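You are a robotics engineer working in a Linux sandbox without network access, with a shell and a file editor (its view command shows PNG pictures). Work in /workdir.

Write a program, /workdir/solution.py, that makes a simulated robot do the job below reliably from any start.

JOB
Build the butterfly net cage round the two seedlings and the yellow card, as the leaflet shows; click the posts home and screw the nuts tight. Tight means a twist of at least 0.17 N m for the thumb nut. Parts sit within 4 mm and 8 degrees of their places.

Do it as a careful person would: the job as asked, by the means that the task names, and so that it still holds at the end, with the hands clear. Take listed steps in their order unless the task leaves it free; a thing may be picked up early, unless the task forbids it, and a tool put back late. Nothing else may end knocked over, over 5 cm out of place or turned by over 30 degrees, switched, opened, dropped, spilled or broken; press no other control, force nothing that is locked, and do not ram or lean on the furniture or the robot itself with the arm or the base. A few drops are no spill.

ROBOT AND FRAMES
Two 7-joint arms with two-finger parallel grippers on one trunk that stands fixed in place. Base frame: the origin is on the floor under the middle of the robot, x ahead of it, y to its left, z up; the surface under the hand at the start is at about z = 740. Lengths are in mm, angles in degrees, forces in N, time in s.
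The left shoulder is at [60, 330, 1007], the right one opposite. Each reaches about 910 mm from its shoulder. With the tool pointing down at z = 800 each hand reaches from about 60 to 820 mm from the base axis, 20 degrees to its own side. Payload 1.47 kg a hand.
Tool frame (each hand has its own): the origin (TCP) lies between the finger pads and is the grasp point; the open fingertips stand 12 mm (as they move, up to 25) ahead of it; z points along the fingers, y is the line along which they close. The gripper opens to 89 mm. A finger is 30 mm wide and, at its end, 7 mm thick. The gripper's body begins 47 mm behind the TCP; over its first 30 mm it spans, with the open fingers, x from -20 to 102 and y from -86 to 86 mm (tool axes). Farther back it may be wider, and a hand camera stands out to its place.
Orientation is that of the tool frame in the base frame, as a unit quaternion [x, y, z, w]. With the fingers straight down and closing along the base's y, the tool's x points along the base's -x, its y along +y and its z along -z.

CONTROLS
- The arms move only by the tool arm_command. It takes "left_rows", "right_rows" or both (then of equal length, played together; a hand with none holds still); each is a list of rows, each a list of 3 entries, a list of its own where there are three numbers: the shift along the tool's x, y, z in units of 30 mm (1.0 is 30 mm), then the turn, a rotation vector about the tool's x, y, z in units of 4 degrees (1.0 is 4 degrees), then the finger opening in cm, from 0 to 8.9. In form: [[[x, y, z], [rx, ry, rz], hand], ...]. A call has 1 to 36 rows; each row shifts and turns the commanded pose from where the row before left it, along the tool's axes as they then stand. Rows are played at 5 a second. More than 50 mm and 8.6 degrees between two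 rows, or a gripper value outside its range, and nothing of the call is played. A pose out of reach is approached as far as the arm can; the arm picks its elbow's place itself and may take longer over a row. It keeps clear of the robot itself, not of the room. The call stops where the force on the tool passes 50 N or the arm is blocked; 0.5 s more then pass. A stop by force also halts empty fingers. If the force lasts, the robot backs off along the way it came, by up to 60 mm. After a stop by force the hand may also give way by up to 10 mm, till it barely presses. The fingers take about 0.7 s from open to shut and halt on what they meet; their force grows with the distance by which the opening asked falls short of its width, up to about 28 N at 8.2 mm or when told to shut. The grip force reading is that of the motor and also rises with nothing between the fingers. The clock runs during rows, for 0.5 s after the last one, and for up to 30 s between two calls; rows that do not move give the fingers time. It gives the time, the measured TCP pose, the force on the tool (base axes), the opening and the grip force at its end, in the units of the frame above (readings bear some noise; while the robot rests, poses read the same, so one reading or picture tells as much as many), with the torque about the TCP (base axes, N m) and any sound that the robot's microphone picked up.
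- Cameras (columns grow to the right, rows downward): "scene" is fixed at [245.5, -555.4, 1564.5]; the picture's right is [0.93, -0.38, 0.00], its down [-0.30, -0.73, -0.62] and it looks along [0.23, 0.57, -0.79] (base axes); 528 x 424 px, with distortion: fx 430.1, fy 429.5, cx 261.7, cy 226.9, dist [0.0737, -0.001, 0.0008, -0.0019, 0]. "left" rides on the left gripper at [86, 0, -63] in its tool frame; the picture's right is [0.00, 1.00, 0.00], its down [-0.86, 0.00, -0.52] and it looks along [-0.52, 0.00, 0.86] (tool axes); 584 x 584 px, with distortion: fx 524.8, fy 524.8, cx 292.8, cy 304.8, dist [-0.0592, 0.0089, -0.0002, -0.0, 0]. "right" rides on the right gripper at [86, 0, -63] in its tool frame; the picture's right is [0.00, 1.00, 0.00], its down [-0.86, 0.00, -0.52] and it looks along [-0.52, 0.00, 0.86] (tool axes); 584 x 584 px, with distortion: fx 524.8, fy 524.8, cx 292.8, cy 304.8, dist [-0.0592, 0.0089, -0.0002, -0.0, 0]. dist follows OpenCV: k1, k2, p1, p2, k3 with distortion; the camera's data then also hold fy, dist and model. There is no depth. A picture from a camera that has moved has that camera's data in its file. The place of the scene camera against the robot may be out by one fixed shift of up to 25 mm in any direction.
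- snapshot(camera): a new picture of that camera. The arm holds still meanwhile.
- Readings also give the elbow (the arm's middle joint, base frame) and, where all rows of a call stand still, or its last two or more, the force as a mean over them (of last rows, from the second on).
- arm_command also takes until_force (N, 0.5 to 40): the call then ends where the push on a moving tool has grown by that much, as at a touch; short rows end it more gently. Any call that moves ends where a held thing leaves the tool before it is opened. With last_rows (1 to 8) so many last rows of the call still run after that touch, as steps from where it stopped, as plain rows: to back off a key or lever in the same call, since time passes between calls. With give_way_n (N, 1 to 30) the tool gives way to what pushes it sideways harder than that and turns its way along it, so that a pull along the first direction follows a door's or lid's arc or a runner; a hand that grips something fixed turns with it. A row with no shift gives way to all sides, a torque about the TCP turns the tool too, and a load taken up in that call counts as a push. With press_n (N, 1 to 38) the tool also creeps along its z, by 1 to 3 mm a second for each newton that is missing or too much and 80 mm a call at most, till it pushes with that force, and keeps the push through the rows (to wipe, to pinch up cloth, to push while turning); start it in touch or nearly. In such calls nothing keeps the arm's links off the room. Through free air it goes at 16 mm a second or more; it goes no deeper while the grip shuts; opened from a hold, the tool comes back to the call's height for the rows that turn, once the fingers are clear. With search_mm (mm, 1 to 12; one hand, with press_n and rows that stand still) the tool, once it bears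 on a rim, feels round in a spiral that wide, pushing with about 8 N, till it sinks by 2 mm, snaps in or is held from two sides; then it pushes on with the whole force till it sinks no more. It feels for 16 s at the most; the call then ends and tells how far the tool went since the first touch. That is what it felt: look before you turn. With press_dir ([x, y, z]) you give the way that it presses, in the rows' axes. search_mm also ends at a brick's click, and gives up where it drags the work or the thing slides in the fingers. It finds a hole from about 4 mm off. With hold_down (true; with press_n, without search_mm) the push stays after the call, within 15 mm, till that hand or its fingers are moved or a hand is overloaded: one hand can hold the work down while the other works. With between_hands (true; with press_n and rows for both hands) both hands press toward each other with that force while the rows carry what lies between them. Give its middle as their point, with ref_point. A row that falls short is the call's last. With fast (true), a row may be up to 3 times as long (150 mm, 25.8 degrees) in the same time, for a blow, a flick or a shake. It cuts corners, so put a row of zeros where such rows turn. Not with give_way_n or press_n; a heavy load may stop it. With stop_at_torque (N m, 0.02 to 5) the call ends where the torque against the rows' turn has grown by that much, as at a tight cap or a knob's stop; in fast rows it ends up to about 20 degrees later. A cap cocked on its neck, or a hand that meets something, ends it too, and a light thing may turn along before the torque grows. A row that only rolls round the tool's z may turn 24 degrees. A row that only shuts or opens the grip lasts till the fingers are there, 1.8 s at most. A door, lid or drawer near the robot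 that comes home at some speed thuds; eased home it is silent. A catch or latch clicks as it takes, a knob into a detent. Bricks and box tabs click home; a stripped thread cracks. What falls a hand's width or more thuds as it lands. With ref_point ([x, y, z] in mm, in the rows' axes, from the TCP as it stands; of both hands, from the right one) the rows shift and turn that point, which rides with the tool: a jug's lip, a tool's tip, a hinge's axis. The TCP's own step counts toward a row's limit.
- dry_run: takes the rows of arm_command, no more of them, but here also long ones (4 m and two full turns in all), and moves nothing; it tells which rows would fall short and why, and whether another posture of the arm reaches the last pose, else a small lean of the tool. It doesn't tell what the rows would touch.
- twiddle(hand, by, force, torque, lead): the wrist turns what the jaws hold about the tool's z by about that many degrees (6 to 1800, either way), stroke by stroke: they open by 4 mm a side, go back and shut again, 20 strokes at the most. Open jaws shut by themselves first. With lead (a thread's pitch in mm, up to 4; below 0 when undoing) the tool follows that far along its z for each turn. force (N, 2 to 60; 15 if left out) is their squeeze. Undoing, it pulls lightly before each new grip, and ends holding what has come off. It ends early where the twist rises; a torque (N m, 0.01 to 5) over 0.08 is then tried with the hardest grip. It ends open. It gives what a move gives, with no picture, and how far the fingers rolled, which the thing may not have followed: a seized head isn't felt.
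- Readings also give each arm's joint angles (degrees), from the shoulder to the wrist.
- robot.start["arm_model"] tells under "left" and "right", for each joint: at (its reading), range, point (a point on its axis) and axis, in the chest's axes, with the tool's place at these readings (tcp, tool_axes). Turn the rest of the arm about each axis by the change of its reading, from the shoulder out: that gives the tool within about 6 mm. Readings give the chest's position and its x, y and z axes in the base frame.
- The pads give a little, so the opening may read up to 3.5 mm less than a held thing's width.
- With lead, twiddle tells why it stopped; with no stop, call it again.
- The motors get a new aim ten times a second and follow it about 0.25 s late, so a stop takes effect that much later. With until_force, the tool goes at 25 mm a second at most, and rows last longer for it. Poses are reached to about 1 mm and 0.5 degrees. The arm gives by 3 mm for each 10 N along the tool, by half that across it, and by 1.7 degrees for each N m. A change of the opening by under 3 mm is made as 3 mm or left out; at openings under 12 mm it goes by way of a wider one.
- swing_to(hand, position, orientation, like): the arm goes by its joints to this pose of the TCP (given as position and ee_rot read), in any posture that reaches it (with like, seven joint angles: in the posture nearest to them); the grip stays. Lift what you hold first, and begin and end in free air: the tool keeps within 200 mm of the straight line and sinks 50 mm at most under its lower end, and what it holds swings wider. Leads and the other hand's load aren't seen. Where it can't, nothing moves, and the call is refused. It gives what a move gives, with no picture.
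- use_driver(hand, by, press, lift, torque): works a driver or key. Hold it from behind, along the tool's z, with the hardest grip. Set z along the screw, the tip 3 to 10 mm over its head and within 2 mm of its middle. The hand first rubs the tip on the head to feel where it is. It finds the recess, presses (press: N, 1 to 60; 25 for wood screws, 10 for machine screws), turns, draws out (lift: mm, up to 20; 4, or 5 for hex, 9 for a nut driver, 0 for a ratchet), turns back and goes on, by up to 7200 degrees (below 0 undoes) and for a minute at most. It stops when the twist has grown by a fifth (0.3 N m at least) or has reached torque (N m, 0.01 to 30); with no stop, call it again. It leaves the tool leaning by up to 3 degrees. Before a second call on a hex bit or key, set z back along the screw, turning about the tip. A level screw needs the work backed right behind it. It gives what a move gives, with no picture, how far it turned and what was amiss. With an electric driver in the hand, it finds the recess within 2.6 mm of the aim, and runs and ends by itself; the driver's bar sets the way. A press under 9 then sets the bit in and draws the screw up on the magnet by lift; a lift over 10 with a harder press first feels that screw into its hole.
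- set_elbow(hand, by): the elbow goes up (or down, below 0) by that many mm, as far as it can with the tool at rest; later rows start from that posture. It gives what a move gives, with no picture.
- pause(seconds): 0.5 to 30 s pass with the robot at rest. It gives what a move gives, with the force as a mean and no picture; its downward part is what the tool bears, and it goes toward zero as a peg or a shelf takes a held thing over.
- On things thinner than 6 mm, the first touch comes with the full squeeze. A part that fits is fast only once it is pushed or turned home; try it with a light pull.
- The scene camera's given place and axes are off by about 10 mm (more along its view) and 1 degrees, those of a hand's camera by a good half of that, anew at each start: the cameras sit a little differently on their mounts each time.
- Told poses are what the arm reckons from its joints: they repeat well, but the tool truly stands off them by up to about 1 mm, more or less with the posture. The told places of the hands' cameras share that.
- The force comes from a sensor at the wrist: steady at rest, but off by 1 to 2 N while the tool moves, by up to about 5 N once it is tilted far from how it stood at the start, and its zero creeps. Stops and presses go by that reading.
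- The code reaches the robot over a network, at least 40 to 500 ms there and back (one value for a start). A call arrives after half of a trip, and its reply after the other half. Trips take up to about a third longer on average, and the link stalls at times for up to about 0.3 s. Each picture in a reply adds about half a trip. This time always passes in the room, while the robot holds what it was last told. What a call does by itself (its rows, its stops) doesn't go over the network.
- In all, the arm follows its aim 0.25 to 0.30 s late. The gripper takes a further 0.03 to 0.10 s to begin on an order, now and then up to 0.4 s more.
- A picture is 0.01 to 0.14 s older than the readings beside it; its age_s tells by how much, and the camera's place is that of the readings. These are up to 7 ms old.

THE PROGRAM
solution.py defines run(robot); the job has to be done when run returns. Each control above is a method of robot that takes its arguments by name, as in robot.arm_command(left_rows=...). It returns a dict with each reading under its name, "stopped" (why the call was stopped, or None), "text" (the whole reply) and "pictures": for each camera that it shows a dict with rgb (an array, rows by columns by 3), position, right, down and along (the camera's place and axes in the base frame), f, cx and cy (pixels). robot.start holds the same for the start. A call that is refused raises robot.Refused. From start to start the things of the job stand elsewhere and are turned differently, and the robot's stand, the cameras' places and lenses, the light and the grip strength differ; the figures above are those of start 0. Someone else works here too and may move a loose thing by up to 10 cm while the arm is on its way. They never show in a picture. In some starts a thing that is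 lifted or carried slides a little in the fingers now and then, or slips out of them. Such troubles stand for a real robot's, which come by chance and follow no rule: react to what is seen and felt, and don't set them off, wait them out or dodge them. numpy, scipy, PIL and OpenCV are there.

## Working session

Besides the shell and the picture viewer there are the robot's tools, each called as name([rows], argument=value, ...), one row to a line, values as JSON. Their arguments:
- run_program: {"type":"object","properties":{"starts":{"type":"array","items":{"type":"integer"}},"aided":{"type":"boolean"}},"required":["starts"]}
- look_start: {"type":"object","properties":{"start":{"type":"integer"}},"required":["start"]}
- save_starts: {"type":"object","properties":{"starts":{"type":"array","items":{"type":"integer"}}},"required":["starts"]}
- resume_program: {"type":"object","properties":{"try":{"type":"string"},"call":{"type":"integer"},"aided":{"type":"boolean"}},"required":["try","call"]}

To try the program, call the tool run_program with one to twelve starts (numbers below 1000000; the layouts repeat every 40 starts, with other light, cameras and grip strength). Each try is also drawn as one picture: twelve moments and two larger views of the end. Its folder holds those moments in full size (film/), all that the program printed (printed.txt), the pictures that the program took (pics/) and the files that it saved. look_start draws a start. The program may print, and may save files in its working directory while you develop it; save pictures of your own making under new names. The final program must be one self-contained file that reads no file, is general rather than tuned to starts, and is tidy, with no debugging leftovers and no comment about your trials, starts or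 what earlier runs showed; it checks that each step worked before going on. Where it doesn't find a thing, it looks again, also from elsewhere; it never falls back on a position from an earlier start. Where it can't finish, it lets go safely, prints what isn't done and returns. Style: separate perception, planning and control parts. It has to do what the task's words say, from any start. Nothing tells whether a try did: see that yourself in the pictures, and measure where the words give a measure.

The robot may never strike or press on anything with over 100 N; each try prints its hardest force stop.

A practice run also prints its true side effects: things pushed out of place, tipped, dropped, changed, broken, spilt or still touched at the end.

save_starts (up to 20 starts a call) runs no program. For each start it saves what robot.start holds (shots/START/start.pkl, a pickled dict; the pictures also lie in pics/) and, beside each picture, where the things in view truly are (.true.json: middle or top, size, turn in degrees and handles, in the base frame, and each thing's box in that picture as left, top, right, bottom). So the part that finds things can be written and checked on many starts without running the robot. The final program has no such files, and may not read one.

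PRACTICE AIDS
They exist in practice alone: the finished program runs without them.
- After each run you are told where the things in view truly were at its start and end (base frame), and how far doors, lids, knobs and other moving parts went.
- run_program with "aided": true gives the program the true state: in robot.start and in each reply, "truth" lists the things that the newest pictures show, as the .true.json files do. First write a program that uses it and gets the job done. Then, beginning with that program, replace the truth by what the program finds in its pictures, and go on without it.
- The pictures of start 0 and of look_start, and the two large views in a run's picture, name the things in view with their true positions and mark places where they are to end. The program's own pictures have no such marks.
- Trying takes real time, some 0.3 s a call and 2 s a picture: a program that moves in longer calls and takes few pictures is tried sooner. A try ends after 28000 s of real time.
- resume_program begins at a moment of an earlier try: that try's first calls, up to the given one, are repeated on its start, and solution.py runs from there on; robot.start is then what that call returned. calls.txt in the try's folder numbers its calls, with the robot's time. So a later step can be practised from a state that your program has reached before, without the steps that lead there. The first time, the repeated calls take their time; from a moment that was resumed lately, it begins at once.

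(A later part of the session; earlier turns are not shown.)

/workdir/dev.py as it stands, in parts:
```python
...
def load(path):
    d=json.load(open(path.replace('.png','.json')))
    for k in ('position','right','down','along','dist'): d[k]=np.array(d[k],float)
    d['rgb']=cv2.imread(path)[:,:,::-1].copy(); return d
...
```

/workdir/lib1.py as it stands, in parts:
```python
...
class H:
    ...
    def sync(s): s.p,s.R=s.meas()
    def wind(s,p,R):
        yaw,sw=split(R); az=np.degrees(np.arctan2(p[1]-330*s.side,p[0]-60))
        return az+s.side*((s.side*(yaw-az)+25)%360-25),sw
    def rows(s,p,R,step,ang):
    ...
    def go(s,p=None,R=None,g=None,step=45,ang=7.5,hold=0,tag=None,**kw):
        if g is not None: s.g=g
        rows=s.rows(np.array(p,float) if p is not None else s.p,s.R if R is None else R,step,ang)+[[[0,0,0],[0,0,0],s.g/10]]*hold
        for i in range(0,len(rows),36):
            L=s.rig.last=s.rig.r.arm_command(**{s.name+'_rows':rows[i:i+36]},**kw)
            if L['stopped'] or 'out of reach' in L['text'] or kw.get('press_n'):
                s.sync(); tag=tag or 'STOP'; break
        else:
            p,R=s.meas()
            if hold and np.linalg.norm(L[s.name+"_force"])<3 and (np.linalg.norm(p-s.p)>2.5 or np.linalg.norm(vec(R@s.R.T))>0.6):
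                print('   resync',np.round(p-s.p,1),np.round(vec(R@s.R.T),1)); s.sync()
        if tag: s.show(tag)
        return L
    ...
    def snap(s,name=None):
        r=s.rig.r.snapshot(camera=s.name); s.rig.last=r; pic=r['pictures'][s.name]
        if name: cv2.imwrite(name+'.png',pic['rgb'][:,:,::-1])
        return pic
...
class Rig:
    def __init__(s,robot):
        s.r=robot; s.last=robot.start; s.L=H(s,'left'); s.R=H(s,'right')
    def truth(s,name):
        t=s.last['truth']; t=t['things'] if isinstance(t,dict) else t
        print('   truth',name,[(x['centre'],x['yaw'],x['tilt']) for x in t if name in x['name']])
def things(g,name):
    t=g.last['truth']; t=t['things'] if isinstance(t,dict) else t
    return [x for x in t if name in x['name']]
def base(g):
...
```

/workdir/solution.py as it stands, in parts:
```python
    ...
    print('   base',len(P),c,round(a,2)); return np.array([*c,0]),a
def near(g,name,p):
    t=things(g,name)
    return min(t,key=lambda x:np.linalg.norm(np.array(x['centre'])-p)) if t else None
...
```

run_program(starts=[2,6,7,14,16,21,22,24], aided=true)

```text
start 2: the program crashed; ended at 13 s after 8 calls; force stops 0; side effects: cage card is still touched; picture: runs/014_start2/film.png
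truly, at the start (base frame, mm): yellow pest card middle [539.0, -385.0, 789.0], turned -90.0 degrees; cauliflower seedling middle [489.0, 170.0, 794.0], turned -90.0 degrees; cauliflower seedling middle [436.0, -39.0, 794.0], turned -97.0 degrees; long net panel middle [679.0, -290.0, 799.0], turned -90.0 degrees; long net panel middle [624.0, -290.0, 799.0], turned -90.0 degrees; short net panel middle [569.0, -255.0, 799.0], turned -90.0 degrees; short net panel middle [514.0, -255.0, 799.0], turned -90.0 degrees; net roof middle [629.0, 255.0, 771.0], turned -90.0 degrees; corner post middle [429.0, -190.0, 814.0], turned -90.0 degrees; corner post middle [429.0, -255.0, 814.0], turned -90.0 degrees; corner post middle [429.0, -320.0, 814.0], turned -90.0 degrees; corner post middle [429.0, -385.0, 814.0], turned -90.0 degrees; thumb nut middle [429.0, 404.0, 757.0], turned -87.0 degrees; thumb nut middle [479.0, 323.0, 757.0], turned 12.0 degrees; thumb nut middle [465.0, 260.0, 757.0], turned 131.0 degrees; thumb nut middle [485.0, 425.0, 752.0], turned -180.0 degrees
truly, at the end (base frame, mm): yellow pest card middle [539.0, -385.0, 789.0], turned -90.0 degrees; cauliflower seedling middle [489.0, 170.0, 794.0], turned -90.0 degrees; cauliflower seedling middle [436.0, -39.0, 794.0], turned -97.0 degrees; long net panel middle [679.0, -290.0, 799.0], turned -90.0 degrees; long net panel middle [624.0, -290.0, 799.0], turned -90.0 degrees; short net panel middle [569.0, -255.0, 799.0], turned -90.0 degrees; short net panel middle [514.0, -255.0, 799.0], turned -90.0 degrees; net roof middle [629.0, 255.0, 771.0], turned -90.0 degrees; corner post middle [429.0, -385.0, 814.0], turned -90.0 degrees; thumb nut middle [429.0, 404.0, 757.0], turned -87.0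 degrees; thumb nut middle [479.0, 323.0, 757.0], turned 12.0 degrees; thumb nut middle [465.0, 260.0, 757.0], turned 131.0 degrees; thumb nut middle [485.0, 425.0, 752.0], turned -180.0 degrees; red tray middle [764.0, -590.0, 752.0], turned -90.0 degrees; cage board middle [544.0, -20.0, 756.0], turned -90.0 degrees; cage base middle [564.0, -20.0, 759.0], turned -90.0 degrees
Traceback (most recent call last):
  File "solution.py", line 102, in run
    trial(g,R,'card',c+[-25,-365,789],830,-90,30,0)
    ~~~~~^^^^^^^^^^^^^^^^^^^^^^^^^^^^^^^^^^^^^^^^^^
  File "solution.py", line 85, in trial
    h.snap(); x=near(g,name,p); x0=x; d0=np.array(x['centre'])-h.meas()[0]
                                                               ~~~~~~^^
  File "solution.py", line 20, in meas
    def meas(s): return np.array(s.rig.last[s.name+'_position'],float),Rot.from_quat(s.rig.last[s.name+'_ee_rot']).as_matrix()
                                 ~~~~~~~~~~^^^^^^^^^^^^^^^^^^^^
KeyError: 'right_position'

start 6: the program crashed; ended at 11 s after 8 calls; force stops 0; side effects: none; picture: runs/014_start6/film.png
truly, at the start (base frame, mm): yellow pest card middle [539.0, -385.0, 789.0], turned -90.0 degrees; cauliflower seedling middle [456.0, 173.0, 794.0], turned 27.0 degrees; cauliflower seedling middle [507.0, 289.0, 794.0], turned -7.0 degrees; long net panel middle [679.0, -290.0, 799.0], turned -90.0 degrees; long net panel middle [624.0, -290.0, 799.0], turned -90.0 degrees; short net panel middle [569.0, -255.0, 799.0], turned -90.0 degrees; short net panel middle [514.0, -255.0, 799.0], turned -90.0 degrees; net roof middle [629.0, 255.0, 771.0], turned -90.0 degrees; corner post middle [429.0, -190.0, 814.0], turned -90.0 degrees; corner post middle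 [429.0, -255.0, 814.0], turned -90.0 degrees; corner post middle [429.0, -320.0, 814.0], turned -90.0 degrees; corner post middle [429.0, -385.0, 814.0], turned -90.0 degrees; thumb nut middle [384.0, 19.0, 757.0], turned -6.0 degrees; thumb nut middle [409.0, 347.0, 757.0], turned -167.0 degrees; thumb nut middle [391.0, 397.0, 757.0], turned -179.0 degrees; thumb nut middle [370.0, 101.0, 757.0], turned -11.0 degrees
truly, at the end (base frame, mm): yellow pest card middle [539.0, -385.0, 789.0], turned -90.0 degrees; cauliflower seedling middle [456.0, 173.0, 794.0], turned 27.0 degrees; cauliflower seedling middle [507.0, 289.0, 794.0], turned -7.0 degrees; long net panel middle [679.0, -290.0, 799.0], turned -90.0 degrees; long net panel middle [624.0, -290.0, 799.0], turned -90.0 degrees; short net panel middle [569.0, -255.0, 799.0], turned -90.0 degrees; short net panel middle [514.0, -255.0, 799.0], turned -90.0 degrees; net roof middle [629.0, 255.0, 771.0], turned -90.0 degrees; corner post middle [429.0, -190.0, 814.0], turned -90.0 degrees; corner post middle [429.0, -255.0, 814.0], turned -90.0 degrees; corner post middle [429.0, -320.0, 814.0], turned -90.0 degrees; corner post middle [429.0, -385.0, 814.0], turned -90.0 degrees; thumb nut middle [384.0, 19.0, 757.0], turned -6.0 degrees; thumb nut middle [409.0, 347.0, 757.0], turned -167.0 degrees; thumb nut middle [391.0, 397.0, 757.0], turned -179.0 degrees; thumb nut middle [370.0, 101.0, 757.0], turned -11.0 degrees
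STOP r [ 491.2 -374.  1035.2] F [-0.3, 0.1, 0.3] M [-0.01, -0.04, 0.0] w 30.1 0.1 t 6.0 right hand out of reach, approached as far as the arm can: row 9 (row 9: joint 7 at its end (1 is at the shoulder); short by 12.0 mm and 7.0 degrees)
STOP r [ 492.6 -374.8 1026.4] F [0.3, 0.1, 0.1] M [-0.03, 0.04, 0.0] w 30.1 0.0 t 7.2 right hand out of reach, approached as far as the arm can: row 1 (row 1: joint 7 at its end (1 is at the shoulder); short by 30.0 mm and 0.0 degrees)
STOP r [ 493.2 -375.9 1017.2] F [0.1, 0.4, 0.3] M [-0.05, 0.02, 0.0] w 30.1 0.0 t 8.4 right hand out of reach, approached as far as the arm can: row 1 (row 1: joint 7 at its end (1 is at the shoulder); short by 9.0 mm and 0.0 degrees)
Traceback (most recent call last):
  File "solution.py", line 102, in run
    trial(g,R,'card',c+[-25,-365,789],830,-90,30,0)
    ~~~~~^^^^^^^^^^^^^^^^^^^^^^^^^^^^^^^^^^^^^^^^^^
  File "solution.py", line 85, in trial
    h.snap(); x=near(g,name,p); x0=x; d0=np.array(x['centre'])-h.meas()[0]
                                                               ~~~~~~^^
  File "solution.py", line 20, in meas
    def meas(s): return np.array(s.rig.last[s.name+'_position'],float),Rot.from_quat(s.rig.last[s.name+'_ee_rot']).as_matrix()
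                                 ~~~~~~~~~~^^^^^^^^^^^^^^^^^^^^
KeyError: 'right_position'

start 7: the program crashed; ended at 12 s after 8 calls; force stops 0; side effects: none; picture: runs/014_start7/film.png
truly, at the start (base frame, mm): yellow pest card middle [489.0, -435.0, 789.0], turned -90.0 degrees; cauliflower seedling middle [439.0, 120.0, 794.0], turned -90.0 degrees; cauliflower seedling middle [398.0, 189.0, 794.0], turned -172.0 degrees; long net panel middle [629.0, -340.0, 799.0], turned -90.0 degrees; long net panel middle [574.0, -340.0, 799.0], turned -90.0 degrees; short net panel middle [519.0, -305.0, 799.0], turned -90.0 degrees; short net panel middle [464.0, -305.0, 799.0], turned -90.0 degrees; net roof middle [579.0, 205.0, 771.0], turned -90.0 degrees; corner post middle [379.0, -240.0, 814.0], turned -90.0 degrees; corner post middle [379.0, -305.0, 814.0], turned -90.0 degrees; corner post middle [379.0, -370.0, 814.0], turned -90.0 degrees; corner post middle [379.0, -435.0, 814.0], turned -90.0 degrees; thumb nut middle [374.0, 131.0, 757.0], turned 69.0 degrees; thumb nut middle [325.0, 48.0, 757.0], turned -166.0 degrees; thumb nut middle [308.0, 180.0, 750.0], turned -19.0 degrees; thumb nut middle [360.0, -34.0, 757.0], turned 154.0 degrees
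truly, at the end (base frame, mm): yellow pest card middle [489.0, -435.0, 789.0], turned -90.0 degrees; cauliflower seedling middle [439.0, 120.0, 794.0], turned -90.0 degrees; cauliflower seedling middle [398.0, 189.0, 794.0], turned -172.0 degrees; long net panel middle [629.0, -340.0, 799.0], turned -90.0 degrees; long net panel middle [574.0, -340.0, 799.0], turned -90.0 degrees; short net panel middle [519.0, -305.0, 799.0], turned -90.0 degrees; short net panel middle [464.0, -305.0, 799.0], turned -90.0 degrees; net roof middle [579.0, 205.0, 771.0], turned -90.0 degrees; corner post middle [379.0, -240.0, 814.0], turned -90.0 degrees; corner post middle [379.0, -305.0, 814.0], turned -90.0 degrees; corner post middle [379.0, -370.0, 814.0], turned -90.0 degrees; corner post middle [379.0, -435.0, 814.0], turned -90.0 degrees; thumb nut middle [374.0, 131.0, 757.0], turned 69.0 degrees; thumb nut middle [325.0, 48.0, 757.0], turned -166.0 degrees; thumb nut middle [308.0, 180.0, 750.0], turned -19.0 degrees; thumb nut middle [360.0, -34.0, 757.0], turned 154.0 degrees
STOP r [ 480.2 -443.  1022.1] F [0.0, -0.1, 0.1] M [0.01, 0.01, 0.0] w 30.1 0.0 t 7.0 right hand out of reach, approached as far as the arm can: row 11 (row 11: joint 7 at its end (1 is at the shoulder); short by 4.0 mm and 7.0 degrees)
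STOP r [ 479.9 -442.7 1008.3] F [0.0, -0.3, 0.0] M [0.03, -0.01, 0.01] w 30.1 0.0 t 8.2 right hand out of reach, approached as far as the arm can: row 1 (row 1: joint 7 at its end (1 is at the shoulder); short by 21.0 mm and 1.0 degrees)
STOP r [ 480.2 -442.1  996.4] F [0.1, -0.1, -0.1] M [0.0, 0.02, 0.0] w 30.1 0.1 t 10.2 right hand out of reach, approached as far as the arm can: row 1 (row 1: joint 7 at its end (1 is at the shoulder); short by 8.0 mm and 0.0 degrees)
Traceback (most recent call last):
  File "solution.py", line 102, in run
    trial(g,R,'card',c+[-25,-365,789],830,-90,30,0)
    ~~~~~^^^^^^^^^^^^^^^^^^^^^^^^^^^^^^^^^^^^^^^^^^
  File "solution.py", line 85, in trial
    h.snap(); x=near(g,name,p); x0=x; d0=np.array(x['centre'])-h.meas()[0]
                                                               ~~~~~~^^
  File "solution.py", line 20, in meas
    def meas(s): return np.array(s.rig.last[s.name+'_position'],float),Rot.from_quat(s.rig.last[s.name+'_ee_rot']).as_matrix()
                                 ~~~~~~~~~~^^^^^^^^^^^^^^^^^^^^
KeyError: 'right_position'

start 14: the program crashed; ended at 12 s after 8 calls; force stops 0; side effects: cage card is still touched; picture: runs/014_start14/film.png
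truly, at the start (base frame, mm): yellow pest card middle [489.0, -285.0, 789.0], turned -90.0 degrees; cauliflower seedling middle [452.0, 250.0, 794.0], turned -135.0 degrees; cauliflower seedling middle [337.0, 96.0, 794.0], turned -131.0 degrees; long net panel middle [629.0, -190.0, 799.0], turned -90.0 degrees; long net panel middle [574.0, -190.0, 799.0], turned -90.0 degrees; short net panel middle [519.0, -155.0, 799.0], turned -90.0 degrees; short net panel middle [464.0, -155.0, 799.0], turned -90.0 degrees; net roof middle [579.0, 355.0, 771.0], turned -90.0 degrees; corner post middle [379.0, -90.0, 814.0], turned -90.0 degrees; corner post middle [379.0, -155.0, 814.0], turned -90.0 degrees; corner post middle [379.0, -220.0, 814.0], turned -90.0 degrees; corner post middle [379.0, -285.0, 814.0], turned -90.0 degrees; thumb nut middle [342.0, 508.0, 757.0], turned 32.0 degrees; thumb nut middle [465.0, 368.0, 757.0], turned 75.0 degrees; thumb nut middle [338.0, 251.0, 757.0], turned 26.0 degrees; thumb nut middle [454.0, 444.0, 757.0], turned -45.0 degrees
truly, at the end (base frame, mm): yellow pest card middle [489.0, -285.0, 789.0], turned -90.0 degrees; cauliflower seedling middle [452.0, 250.0, 794.0], turned -135.0 degrees; cauliflower seedling middle [337.0, 96.0, 794.0], turned -131.0 degrees; long net panel middle [629.0, -190.0, 799.0], turned -90.0 degrees; long net panel middle [574.0, -190.0, 799.0], turned -90.0 degrees; short net panel middle [519.0, -155.0, 799.0], turned -90.0 degrees; short net panel middle [464.0, -155.0, 799.0], turned -90.0 degrees; net roof middle [579.0, 355.0, 771.0], turned -90.0 degrees; corner post middle [379.0, -90.0, 814.0], turned -90.0 degrees; corner post middle [379.0, -155.0, 814.0], turned -90.0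 degrees; corner post middle [379.0, -220.0, 814.0], turned -90.0 degrees; corner post middle [379.0, -285.0, 814.0], turned -90.0 degrees; thumb nut middle [342.0, 508.0, 757.0], turned 32.0 degrees; thumb nut middle [465.0, 368.0, 757.0], turned 75.0 degrees; thumb nut middle [338.0, 251.0, 757.0], turned 26.0 degrees; thumb nut middle [454.0, 444.0, 757.0], turned -45.0 degrees
Traceback (most recent call last):
  File "solution.py", line 102, in run
    trial(g,R,'card',c+[-25,-365,789],830,-90,30,0)
    ~~~~~^^^^^^^^^^^^^^^^^^^^^^^^^^^^^^^^^^^^^^^^^^
  File "solution.py", line 85, in trial
    h.snap(); x=near(g,name,p); x0=x; d0=np.array(x['centre'])-h.meas()[0]
                                                               ~~~~~~^^
  File "solution.py", line 20, in meas
    def meas(s): return np.array(s.rig.last[s.name+'_position'],float),Rot.from_quat(s.rig.last[s.name+'_ee_rot']).as_matrix()
                                 ~~~~~~~~~~^^^^^^^^^^^^^^^^^^^^
KeyError: 'right_position'

start 16: the program crashed; ended at 13 s after 8 calls; force stops 0; side effects: cage card is still touched; picture: runs/014_start16/film.png
truly, at the start (base frame, mm): yellow pest card middle [489.0, -335.0, 789.0], turned -90.0 degrees; cauliflower seedling middle [444.0, 190.0, 794.0], turned 171.0 degrees; cauliflower seedling middle [360.0, 22.0, 794.0], turned -48.0 degrees; long net panel middle [629.0, -240.0, 799.0], turned -90.0 degrees; long net panel middle [574.0, -240.0, 799.0], turned -90.0 degrees; short net panel middle [519.0, -205.0, 799.0], turned -90.0 degrees; short net panel middle [464.0, -205.0, 799.0], turned -90.0 degrees; net roof middle [579.0, 305.0, 771.0], turned -90.0 degrees; corner post middle [379.0, -140.0, 814.0], turned -90.0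 degrees; corner post middle [379.0, -205.0, 814.0], turned -90.0 degrees; corner post middle [379.0, -270.0, 814.0], turned -90.0 degrees; corner post middle [379.0, -335.0, 814.0], turned -90.0 degrees; thumb nut middle [370.0, -55.0, 757.0], turned -177.0 degrees; thumb nut middle [470.0, 423.0, 757.0], turned -79.0 degrees; thumb nut middle [306.0, 280.0, 752.0], turned -91.0 degrees; thumb nut middle [412.0, 372.0, 757.0], turned 12.0 degrees
truly, at the end (base frame, mm): yellow pest card middle [489.0, -335.0, 789.0], turned -90.0 degrees; cauliflower seedling middle [444.0, 190.0, 794.0], turned 171.0 degrees; cauliflower seedling middle [360.0, 22.0, 794.0], turned -48.0 degrees; long net panel middle [629.0, -240.0, 799.0], turned -90.0 degrees; long net panel middle [574.0, -240.0, 799.0], turned -90.0 degrees; short net panel middle [519.0, -205.0, 799.0], turned -90.0 degrees; short net panel middle [464.0, -205.0, 799.0], turned -90.0 degrees; net roof middle [579.0, 305.0, 771.0], turned -90.0 degrees; corner post middle [379.0, -140.0, 814.0], turned -90.0 degrees; corner post middle [379.0, -205.0, 814.0], turned -90.0 degrees; corner post middle [379.0, -270.0, 814.0], turned -90.0 degrees; corner post middle [379.0, -335.0, 814.0], turned -90.0 degrees; thumb nut middle [370.0, -55.0, 757.0], turned -177.0 degrees; thumb nut middle [470.0, 423.0, 757.0], turned -79.0 degrees; thumb nut middle [306.0, 280.0, 752.0], turned -91.0 degrees; thumb nut middle [412.0, 372.0, 757.0], turned 12.0 degrees
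Traceback (most recent call last):
  File "solution.py", line 102, in run
    trial(g,R,'card',c+[-25,-365,789],830,-90,30,0)
    ~~~~~^^^^^^^^^^^^^^^^^^^^^^^^^^^^^^^^^^^^^^^^^^
  File "solution.py", line 85, in trial
    h.snap(); x=near(g,name,p); x0=x; d0=np.array(x['centre'])-h.meas()[0]
                                                               ~~~~~~^^
  File "solution.py", line 20, in meas
    def meas(s): return np.array(s.rig.last[s.name+'_position'],float),Rot.from_quat(s.rig.last[s.name+'_ee_rot']).as_matrix()
                                 ~~~~~~~~~~^^^^^^^^^^^^^^^^^^^^
KeyError: 'right_position'

start 21: the program crashed; ended at 12 s after 8 calls; force stops 0; side effects: cage card is still touched; picture: runs/014_start21/film.png
truly, at the start (base frame, mm): yellow pest card middle [489.0, -285.0, 789.0], turned -90.0 degrees; cauliflower seedling middle [432.0, 239.0, 794.0], turned -75.0 degrees; cauliflower seedling middle [451.0, 384.0, 794.0], turned 17.0 degrees; long net panel middle [629.0, -190.0, 799.0], turned -90.0 degrees; long net panel middle [574.0, -190.0, 799.0], turned -90.0 degrees; short net panel middle [519.0, -155.0, 799.0], turned -90.0 degrees; short net panel middle [464.0, -155.0, 799.0], turned -90.0 degrees; net roof middle [579.0, 355.0, 771.0], turned -90.0 degrees; corner post middle [379.0, -90.0, 814.0], turned -90.0 degrees; corner post middle [379.0, -155.0, 814.0], turned -90.0 degrees; corner post middle [379.0, -220.0, 814.0], turned -90.0 degrees; corner post middle [379.0, -285.0, 814.0], turned -90.0 degrees; thumb nut middle [321.0, 340.0, 757.0], turned 109.0 degrees; thumb nut middle [469.0, 487.0, 757.0], turned 127.0 degrees; thumb nut middle [323.0, 209.0, 757.0], turned -150.0 degrees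; thumb nut middle [397.0, 304.0, 757.0], turned 62.0 degrees
truly, at the end (base frame, mm): yellow pest card middle [489.0, -285.0, 789.0], turned -90.0 degrees; cauliflower seedling middle [432.0, 239.0, 794.0], turned -75.0 degrees; cauliflower seedling middle [451.0, 384.0, 794.0], turned 17.0 degrees; long net panel middle [629.0, -190.0, 799.0], turned -90.0 degrees; long net panel middle [574.0, -190.0, 799.0], turned -90.0 degrees; short net panel middle [519.0, -155.0, 799.0], turned -90.0 degrees; short net panel middle [464.0, -155.0, 799.0], turned -90.0 degrees; net roof middle [579.0, 355.0, 771.0], turned -90.0 degrees; corner post middle [379.0, -90.0, 814.0], turned -90.0 degrees; corner post middle [379.0, -155.0, 814.0], turned -90.0 degrees; corner post middle [379.0, -220.0, 814.0], turned -90.0 degrees; corner post middle [379.0, -285.0, 814.0], turned -90.0 degrees; thumb nut middle [321.0, 340.0, 757.0], turned 109.0 degrees; thumb nut middle [469.0, 487.0, 757.0], turned 127.0 degrees; thumb nut middle [323.0, 209.0, 757.0], turned -150.0 degrees; thumb nut middle [397.0, 304.0, 757.0], turned 62.0 degrees
Traceback (most recent call last):
  File "solution.py", line 102, in run
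    trial(g,R,'card',c+[-25,-365,789],830,-90,30,0)
    ~~~~~^^^^^^^^^^^^^^^^^^^^^^^^^^^^^^^^^^^^^^^^^^
  File "solution.py", line 85, in trial
    h.snap(); x=near(g,name,p); x0=x; d0=np.array(x['centre'])-h.meas()[0]
                                                               ~~~~~~^^
  File "solution.py", line 20, in meas
    def meas(s): return np.array(s.rig.last[s.name+'_position'],float),Rot.from_quat(s.rig.last[s.name+'_ee_rot']).as_matrix()
                                 ~~~~~~~~~~^^^^^^^^^^^^^^^^^^^^
KeyError: 'right_position'

start 22: the program crashed; ended at 14 s after 8 calls; force stops 0; side effects: cage card is still touched; picture: runs/014_start22/film.png
truly, at the start (base frame, mm): yellow pest card middle [489.0, -435.0, 789.0], turned -90.0 degrees; cauliflower seedling middle [446.0, 107.0, 794.0], turned 78.0 degrees; cauliflower seedling middle [353.0, -87.0, 794.0], turned -12.0 degrees; long net panel middle [629.0, -340.0, 799.0], turned -90.0 degrees; long net panel middle [574.0, -340.0, 799.0], turned -90.0 degrees; short net panel middle [519.0, -305.0, 799.0], turned -90.0 degrees; short net panel middle [464.0, -305.0, 799.0], turned -90.0 degrees; net roof middle [579.0, 205.0, 771.0], turned -90.0 degrees; corner post middle [379.0, -240.0, 814.0], turned -90.0 degrees; corner post middle [379.0, -305.0, 814.0], turned -90.0 degrees; corner post middle [379.0, -370.0, 814.0], turned -90.0 degrees; corner post middle [379.0, -435.0, 814.0], turned -90.0 degrees; thumb nut middle [408.0, 216.0, 757.0], turned -156.0 degrees; thumb nut middle [359.0, 283.0, 757.0], turned 71.0 degrees; thumb nut middle [381.0, 38.0, 757.0], turned 156.0 degrees; thumb nut middle [331.0, 331.0, 757.0], turned -170.0 degrees
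truly, at the end (base frame, mm): yellow pest card middle [489.0, -435.0, 789.0], turned -90.0 degrees; cauliflower seedling middle [446.0, 107.0, 794.0], turned 78.0 degrees; cauliflower seedling middle [353.0, -87.0, 794.0], turned -12.0 degrees; long net panel middle [629.0, -340.0, 799.0], turned -90.0 degrees; long net panel middle [574.0, -340.0, 799.0], turned -90.0 degrees; short net panel middle [519.0, -305.0, 799.0], turned -90.0 degrees; short net panel middle [464.0, -305.0, 799.0], turned -90.0 degrees; net roof middle [579.0, 205.0, 771.0], turned -90.0 degrees; corner post middle [379.0, -240.0, 814.0], turned -90.0 degrees; corner post middle [379.0, -305.0, 814.0], turned -90.0 degrees; corner post middle [379.0, -370.0, 814.0], turned -90.0 degrees; corner post middle [379.0, -435.0, 814.0], turned -90.0 degrees; thumb nut middle [408.0, 216.0, 757.0], turned -156.0 degrees; thumb nut middle [359.0, 283.0, 757.0], turned 71.0 degrees; thumb nut middle [381.0, 38.0, 757.0], turned 156.0 degrees; thumb nut middle [331.0, 331.0, 757.0], turned -170.0 degrees
Traceback (most recent call last):
  File "solution.py", line 102, in run
    trial(g,R,'card',c+[-25,-365,789],830,-90,30,0)
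    ~~~~~^^^^^^^^^^^^^^^^^^^^^^^^^^^^^^^^^^^^^^^^^^
  File "solution.py", line 85, in trial
    h.snap(); x=near(g,name,p); x0=x; d0=np.array(x['centre'])-h.meas()[0]
                                                               ~~~~~~^^
  File "solution.py", line 20, in meas
    def meas(s): return np.array(s.rig.last[s.name+'_position'],float),Rot.from_quat(s.rig.last[s.name+'_ee_rot']).as_matrix()
                                 ~~~~~~~~~~^^^^^^^^^^^^^^^^^^^^
KeyError: 'right_position'

start 24: the program crashed; ended at 12 s after 8 calls; force stops 0; side effects: cage card is still touched; picture: runs/014_start24/film.png
truly, at the start (base frame, mm): yellow pest card middle [539.0, -285.0, 789.0], turned -90.0 degrees; cauliflower seedling middle [489.0, 270.0, 794.0], turned -90.0 degrees; cauliflower seedling middle [381.0, 395.0, 794.0], turned 176.0 degrees; long net panel middle [679.0, -190.0, 799.0], turned -90.0 degrees; long net panel middle [624.0, -190.0, 799.0], turned -90.0 degrees; short net panel middle [569.0, -155.0, 799.0], turned -90.0 degrees; short net panel middle [514.0, -155.0, 799.0], turned -90.0 degrees; net roof middle [629.0, 355.0, 771.0], turned -90.0 degrees; corner post middle [429.0, -90.0, 814.0], turned -90.0 degrees; corner post middle [429.0, -155.0, 814.0], turned -90.0 degrees; corner post middle [429.0, -220.0, 814.0], turned -90.0 degrees; corner post middle [429.0, -285.0, 814.0], turned -90.0 degrees; thumb nut middle [371.0, 60.0, 757.0], turned 10.0 degrees; thumb nut middle [388.0, 163.0, 757.0], turned -14.0 degrees; thumb nut middle [415.0, 507.0, 757.0], turned -151.0 degrees; thumb nut middle [488.0, 471.0, 757.0], turned -179.0 degrees
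truly, at the end (base frame, mm): yellow pest card middle [539.0, -285.0, 789.0], turned -90.0 degrees; cauliflower seedling middle [489.0, 270.0, 794.0], turned -90.0 degrees; cauliflower seedling middle [381.0, 395.0, 794.0], turned 176.0 degrees; long net panel middle [679.0, -190.0, 799.0], turned -90.0 degrees; long net panel middle [624.0, -190.0, 799.0], turned -90.0 degrees; short net panel middle [569.0, -155.0, 799.0], turned -90.0 degrees; short net panel middle [514.0, -155.0, 799.0], turned -90.0 degrees; net roof middle [629.0, 355.0, 771.0], turned -90.0 degrees; corner post middle [429.0, -90.0, 814.0], turned -90.0 degrees; corner post middle [429.0, -155.0, 814.0], turned -90.0 degrees; corner post middle [429.0, -220.0, 814.0], turned -90.0 degrees; corner post middle [429.0, -285.0, 814.0], turned -90.0 degrees; thumb nut middle [371.0, 60.0, 757.0], turned 10.0 degrees; thumb nut middle [388.0, 163.0, 757.0], turned -14.0 degrees; thumb nut middle [415.0, 507.0, 757.0], turned -151.0 degrees; thumb nut middle [488.0, 471.0, 757.0], turned -179.0 degrees
Traceback (most recent call last):
  File "solution.py", line 102, in run
    trial(g,R,'card',c+[-25,-365,789],830,-90,30,0)
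    ~~~~~^^^^^^^^^^^^^^^^^^^^^^^^^^^^^^^^^^^^^^^^^^
  File "solution.py", line 85, in trial
    h.snap(); x=near(g,name,p); x0=x; d0=np.array(x['centre'])-h.meas()[0]
                                                               ~~~~~~^^
  File "solution.py", line 20, in meas
    def meas(s): return np.array(s.rig.last[s.name+'_position'],float),Rot.from_quat(s.rig.last[s.name+'_ee_rot']).as_matrix()
                                 ~~~~~~~~~~^^^^^^^^^^^^^^^^^^^^
KeyError: 'right_position'
```

```bash
cd /workdir; python3 - <<'EOF'
import pickle,numpy as np
from scipy.spatial.transform import Rotation as Rot
for s in range(40):
    d=pickle.load(open(f'shots/{s}/start.pkl','rb'))
    print(s,*[(str([int(v) for v in d[h+'_position']]),str([int(v) for v in d[h+'_joint angles']])) for h in ('left','right')])
d=pickle.load(open(f'shots/0/start.pkl','rb'))
print(d.keys()); print(d['arm_model'])
EOF
```

```text
0 ('[442, 134, 1060]', '[57, -10, -27, 111, -5, 77, -148]') ('[396, -238, 1062]', '[75, -39, -43, 124, -25, 86, -139]')
1 ('[453, 250, 1082]', '[64, -22, -43, 113, -15, 83, -154]') ('[565, -264, 998]', '[117, -38, -89, 101, -39, 81, -144]')
2 ('[447, 118, 998]', '[26, -6, 1, 118, 0, 67, -151]') ('[389, -249, 1076]', '[74, -41, -41, 123, -25, 89, -139]')
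3 ('[552, 331, 1003]', '[106, -45, -81, 104, -45, 86, -147]') ('[443, -132, 1038]', '[55, -10, -25, 115, -4, 74, -148]')
4 ('[452, 97, 1002]', '[27, -3, 3, 115, 0, 68, -149]') ('[500, -426, 1012]', '[-54, -6, 40, 114, 4, 70, 164]')
5 ('[469, 238, 996]', '[79, -22, -59, 122, -20, 70, -150]') ('[437, -151, 1064]', '[86, -21, -51, 113, -16, 80, -140]')
6 ('[462, 23, 1052]', '[26, 5, 11, 96, -1, 78, -141]') ('[392, -350, 1068]', '[-55, -38, 37, 125, 22, 86, 153]')
7 ('[389, -36, 1073]', '[43, 2, 5, 96, 0, 80, -131]') ('[455, -472, 1024]', '[-67, -15, 42, 119, 11, 72, 150]')
8 ('[376, 108, 1091]', '[60, -19, -20, 114, -6, 83, -138]') ('[425, -321, 1012]', '[-58, -35, 47, 129, 26, 77, 157]')
9 ('[382, 85, 1056]', '[42, -14, -4, 117, -1, 77, -141]') ('[412, -210, 1040]', '[79, -34, -47, 124, -24, 81, -138]')
10 ('[435, 154, 1032]', '[40, -12, -13, 119, -3, 73, -152]') ('[460, -299, 1021]', '[68, -27, -53, 122, -22, 76, -156]')
11 ('[456, 74, 1035]', '[27, -1, 4, 107, 0, 74, -147]') ('[398, -235, 1038]', '[76, -39, -45, 127, -27, 83, -138]')
12 ('[429, 173, 1048]', '[39, -15, -14, 119, -4, 75, -153]') ('[424, -184, 1026]', '[81, -27, -49, 123, -21, 76, -139]')
13 ('[525, -31, 993]', '[28, 23, 11, 82, -4, 74, -139]') ('[431, -474, 1077]', '[-64, -20, 35, 114, 11, 81, 148]')
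14 ('[446, 257, 1076]', '[65, -25, -43, 115, -17, 83, -153]') ('[425, -183, 1064]', '[82, -27, -48, 117, -20, 82, -139]')
15 ('[446, 122, 1007]', '[40, -7, -11, 118, -1, 69, -150]') ('[426, -180, 1069]', '[83, -27, -48, 115, -20, 83, -139]')
16 ('[385, 68, 1073]', '[40, -11, -1, 112, 0, 79, -141]') ('[454, -344, 1023]', '[67, -33, -55, 122, -27, 79, -157]')
17 ('[451, 100, 1006]', '[27, -4, 3, 115, 0, 69, -149]') ('[442, -313, 1017]', '[67, -33, -52, 125, -26, 77, -153]')
18 ('[396, 238, 1083]', '[35, -26, -15, 121, -6, 83, -157]') ('[362, -149, 1094]', '[58, -26, -20, 119, -9, 85, -139]')
19 ('[434, 161, 1065]', '[39, -13, -13, 114, -3, 78, -152]') ('[391, -247, 1100]', '[76, -40, -41, 118, -25, 93, -139]')
20 ('[417, 200, 1033]', '[38, -20, -15, 125, -5, 74, -155]') ('[423, -185, 1084]', '[82, -27, -47, 114, -20, 85, -139]')
21 ('[375, 113, 1078]', '[60, -20, -21, 117, -7, 81, -138]') ('[353, -169, 1095]', '[63, -31, -24, 121, -12, 87, -137]')
22 ('[501, 92, 999]', '[5, 5, 24, 105, -2, 69, -150]') ('[424, -315, 1036]', '[63, -36, -46, 126, -25, 81, -153]')
23 ('[494, 103, 1048]', '[16, 2, 11, 101, 0, 76, -152]') ('[436, -247, 1063]', '[92, -44, -55, 117, -35, 91, -134]')
24 ('[377, 104, 1084]', '[43, -17, -7, 115, -2, 82, -142]') ('[396, -238, 1092]', '[76, -38, -42, 119, -24, 91, -139]')
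25 ('[377, 100, 1092]', '[50, -17, -12, 113, -3, 83, -140]') ('[433, -229, 1033]', '[93, -44, -57, 121, -36, 87, -132]')
26 ('[436, 155, 1029]', '[39, -12, -13, 119, -3, 72, -152]') ('[436, -155, 1017]', '[83, -20, -50, 120, -16, 73, -140]')
27 ('[409, 214, 1079]', '[37, -22, -15, 119, -5, 82, -156]') ('[439, -145, 1046]', '[83, -18, -49, 115, -14, 77, -141]')
28 ('[481, 242, 1011]', '[78, -19, -58, 118, -17, 72, -154]') ('[428, -174, 1036]', '[82, -25, -49, 120, -19, 77, -139]')
29 ('[377, 102, 1083]', '[51, -17, -12, 115, -3, 81, -140]') ('[477, -427, 992]', '[-72, -15, 54, 121, 13, 68, 155]')
30 ('[388, 47, 1069]', '[32, -8, 7, 109, 1, 79, -140]') ('[375, -270, 1083]', '[72, -45, -39, 124, -27, 93, -139]')
31 ('[444, 127, 996]', '[40, -7, -12, 120, -1, 67, -150]') ('[473, -245, 991]', '[75, -20, -57, 123, -18, 69, -153]')
32 ('[454, 89, 1028]', '[28, -3, 3, 110, 0, 72, -148]') ('[453, -452, 1032]', '[-79, -23, 52, 119, 18, 76, 146]')
33 ('[431, 166, 1023]', '[39, -14, -14, 122, -3, 71, -152]') ('[412, -209, 1092]', '[79, -32, -44, 115, -22, 88, -139]')
34 ('[431, 166, 1005]', '[39, -14, -14, 124, -3, 69, -153]') ('[564, -333, 1033]', '[108, -37, -85, 97, -37, 86, -153]')
35 ('[461, 24, 1005]', '[23, 5, 14, 104, -1, 70, -141]') ('[415, -346, 1050]', '[-55, -33, 40, 125, 21, 82, 156]')
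36 ('[390, 31, 1093]', '[37, -6, 4, 103, 0, 83, -138]') ('[428, -371, 1072]', '[-60, -30, 41, 119, 19, 84, 154]')
37 ('[461, 35, 1020]', '[24, 4, 11, 103, 0, 72, -143]') ('[380, -263, 1063]', '[72, -44, -41, 127, -27, 89, -139]')
38 ('[390, 36, 1099]', '[35, -6, 5, 102, 0, 84, -138]') ('[365, -284, 1078]', '[71, -49, -39, 126, -28, 94, -139]')
39 ('[384, 70, 1068]', '[46, -12, -7, 113, -1, 79, -140]') ('[417, -351, 1018]', '[64, -43, -51, 129, -32, 82, -152]')
dict_keys(['stopped', 'text', 't', 'left_position', 'left_ee_rot', 'left_force', 'left_moment', 'left_grip_width', 'left_grip_force', 'left_joint angles', 'left_elbow', 'right_position', 'right_ee_rot', 'right_force', 'right_moment', 'right_grip_width', 'right_grip_force', 'right_joint angles', 'right_elbow', 'chest position', 'chest axes', 'pictures', 'arm_model'])
{'left': {'at': [57.16, -10.88, -27.19, 111.86, -5.06, 77.92, -148.55], 'range': [[-175.0, 175.0], [-116.0, 118.0], [-175.0, 175.0], [-3.0, 181.0], [-175.0, 175.0], [-95.0, 178.0], [-175.0, 175.0]], 'point': [[60.0, 330.0, 0.0], [60.0, 330.0, 0.0], [30.0, 376.5, 287.7], [75.0, 351.0, 296.5], [378.1, 173.6, 300.2], [378.1, 173.6, 300.2], [442.9, 134.0, 203.1]], 'axis': [[0.0, 0.0, -1.0], [0.8402, 0.5422, 0.0], [0.1024, -0.1586, -0.982], [0.504, 0.8594, -0.0863], [-0.8341, 0.5102, 0.2098], [0.5218, 0.853, 0.0], [0.0005, -0.0003, 1.0]], 'slides': [False, False, False, False, False, False, False], 'tcp': [442.8, 134.0, 53.3], 'tool_axes': [[-1.0, 0.0001, 0.0005], [0.0001, 1.0, 0.0003], [-0.0005, 0.0003, -1.0]]}, 'right': {'at': [75.56, -39.27, -43.21, 124.21, -25.76, 86.9, -139.02], 'range': [[-175.0, 175.0], [-116.0, 118.0], [-175.0, 175.0], [-3.0, 181.0], [-175.0, 175.0], [-95.0, 178.0], [-175.0, 175.0]], 'point': [[60.0, -330.0, 0.0], [60.0, -330.0, 0.0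], [13.7, -509.6, 226.8], [55.9, -489.9, 251.0], [338.9, -288.4, 302.4], [338.9, -288.4, 302.4], [396.3, -238.5, 205.4]], 'axis': [[0.0, 0.0, 1.0], [-0.9684, 0.2494, 0.0], [-0.1579, -0.613, 0.7741], [-0.5736, 0.6951, 0.4334], [0.7535, 0.6553, -0.0537], [-0.6562, 0.7546, -0.0006], [0.0007, -0.0002, -1.0]], 'slides': [False, False, False, False, False, False, False], 'tcp': [396.4, -238.6, 55.6], 'tool_axes': [[-1.0, -0.0006, -0.0007], [-0.0006, 1.0, -0.0002], [0.0007, -0.0002, -1.0]]}}
```

```bash
cd /workdir; python3 - <<'EOF'
s=open('lib1.py').read()
s=s.replace("r=s.rig.r.snapshot(camera=s.name); s.rig.last=r;","r=s.rig.r.snapshot(camera=s.name); s.rig.last={**s.rig.last,**r};")
s=s.replace("return az+s.side*((s.side*(yaw-az)+25)%360-25),sw","return az+(yaw-az)%360,sw")
s=s.replace("s.L=H(s,'left'); s.R=H(s,'right')","""s.L=H(s,'left'); s.R=H(s,'right')
        rows={}
        for h in (s.L,s.R):
            j=s.last[h.name+'_joint angles'][6]*(-1 if h.side>0 else 1)
            j=s.last[h.name+'_joint angles'][6]; a=-j*(1 if h.side<0 else -1)
            rows[h.name+'_rows']=[[[0,0,0],[0,0,a/4/10],8.9]]*10+[[[0,0,0],[0,0,0],8.9]]*2
        s.last={**s.last,**robot.arm_command(**rows)}; s.L.sync(); s.R.sync(); print(s.last['left_joint angles'],s.last['right_joint angles'])""")
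old=open('solution.py').read(); old=old[old.index('def near('):]
open('lib1.py','w').write(s); open('solution.py','w').write(s+old)
EOF
```

```text
(no output)
```

run_program(starts=[6], aided=true)

```text
start 6: the program ran to its end; ended at 207 s after 157 calls; force stops 0; side effects: none; picture: runs/015_start6/film.png
truly, at the start (base frame, mm): yellow pest card middle [539.0, -385.0, 789.0], turned -90.0 degrees; cauliflower seedling middle [456.0, 173.0, 794.0], turned 27.0 degrees; cauliflower seedling middle [507.0, 289.0, 794.0], turned -7.0 degrees; long net panel middle [679.0, -290.0, 799.0], turned -90.0 degrees; long net panel middle [624.0, -290.0, 799.0], turned -90.0 degrees; short net panel middle [569.0, -255.0, 799.0], turned -90.0 degrees; short net panel middle [514.0, -255.0, 799.0], turned -90.0 degrees; net roof middle [629.0, 255.0, 771.0], turned -90.0 degrees; corner post middle [429.0, -190.0, 814.0], turned -90.0 degrees; corner post middle [429.0, -255.0, 814.0], turned -90.0 degrees; corner post middle [429.0, -320.0, 814.0], turned -90.0 degrees; corner post middle [429.0, -385.0, 814.0], turned -90.0 degrees; thumb nut middle [384.0, 19.0, 757.0], turned -6.0 degrees; thumb nut middle [409.0, 347.0, 757.0], turned -167.0 degrees; thumb nut middle [391.0, 397.0, 757.0], turned -179.0 degrees; thumb nut middle [370.0, 101.0, 757.0], turned -11.0 degrees
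truly, at the end (base frame, mm): yellow pest card middle [539.0, -385.0, 789.0], turned -90.0 degrees; cauliflower seedling middle [453.0, 173.0, 794.0], turned 27.0 degrees; cauliflower seedling middle [507.0, 289.0, 794.0], turned -7.0 degrees; long net panel middle [679.0, -290.0, 799.0], turned -90.0 degrees; long net panel middle [624.0, -290.0, 799.0], turned -90.0 degrees; short net panel middle [569.0, -255.0, 799.0], turned -90.0 degrees; short net panel middle [514.0, -255.0, 799.0], turned -90.0 degrees; net roof middle [629.0, 255.0, 771.0], turned -90.0 degrees; corner post middle [429.0, -191.0, 814.0], turned -90.0 degrees; corner post middle [429.0, -255.0, 814.0], turned -90.0 degrees; corner post middle [429.0, -320.0, 814.0], turned -90.0 degrees; corner post middle [429.0, -385.0, 814.0], turned -90.0 degrees; thumb nut middle [385.0, 19.0, 757.0], turned -6.0 degrees; thumb nut middle [409.0, 347.0, 757.0], turned -166.0 degrees; thumb nut middle [391.0, 397.0, 757.0], turned -179.0 degrees; thumb nut middle [370.0, 101.0, 757.0], turned -11.0 degrees
[30.2, 5.3, 7.5, 96.6, -0.7, 78.1, -0.3] [-19.5, -29.1, 12.2, 126.8, 5.9, 81.8, 16.8]
STOP l [456.8 172.6 797.8] F [-0.4, 0.0, 0.9] M [0.03, -0.01, 0.0] w 48.4 17.2 t 46.0 stopped in row 9 (left hand): felt; 
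STOP r [ 428.8 -319.8  857.3] F [-0.1, -0.5, 0.5] M [0.07, 0.03, 0.0] w 22.0 28.0 t 90.3 stopped in row 9 (right hand): felt; 
STOP l [629.5 255.2 794. ] F [0.0, -0.1, 0.1] M [0.01, -0.03, 0.02] w 24.8 27.9 t 158.4 stopped in row 9 (left hand): felt; 
done 207.2
```

```bash
cd /workdir; sed -i "s/if L\['stopped'\] or 'out of reach' in L\['text'\] or kw.get('press_n'):/if L['stopped'] and kw.get('until_force') and not tag: s.sync(); break\n            if L['stopped'] or 'out of reach' in L['text'] or kw.get('press_n'):/" solution.py lib1.py
```

```text
(no output)
```

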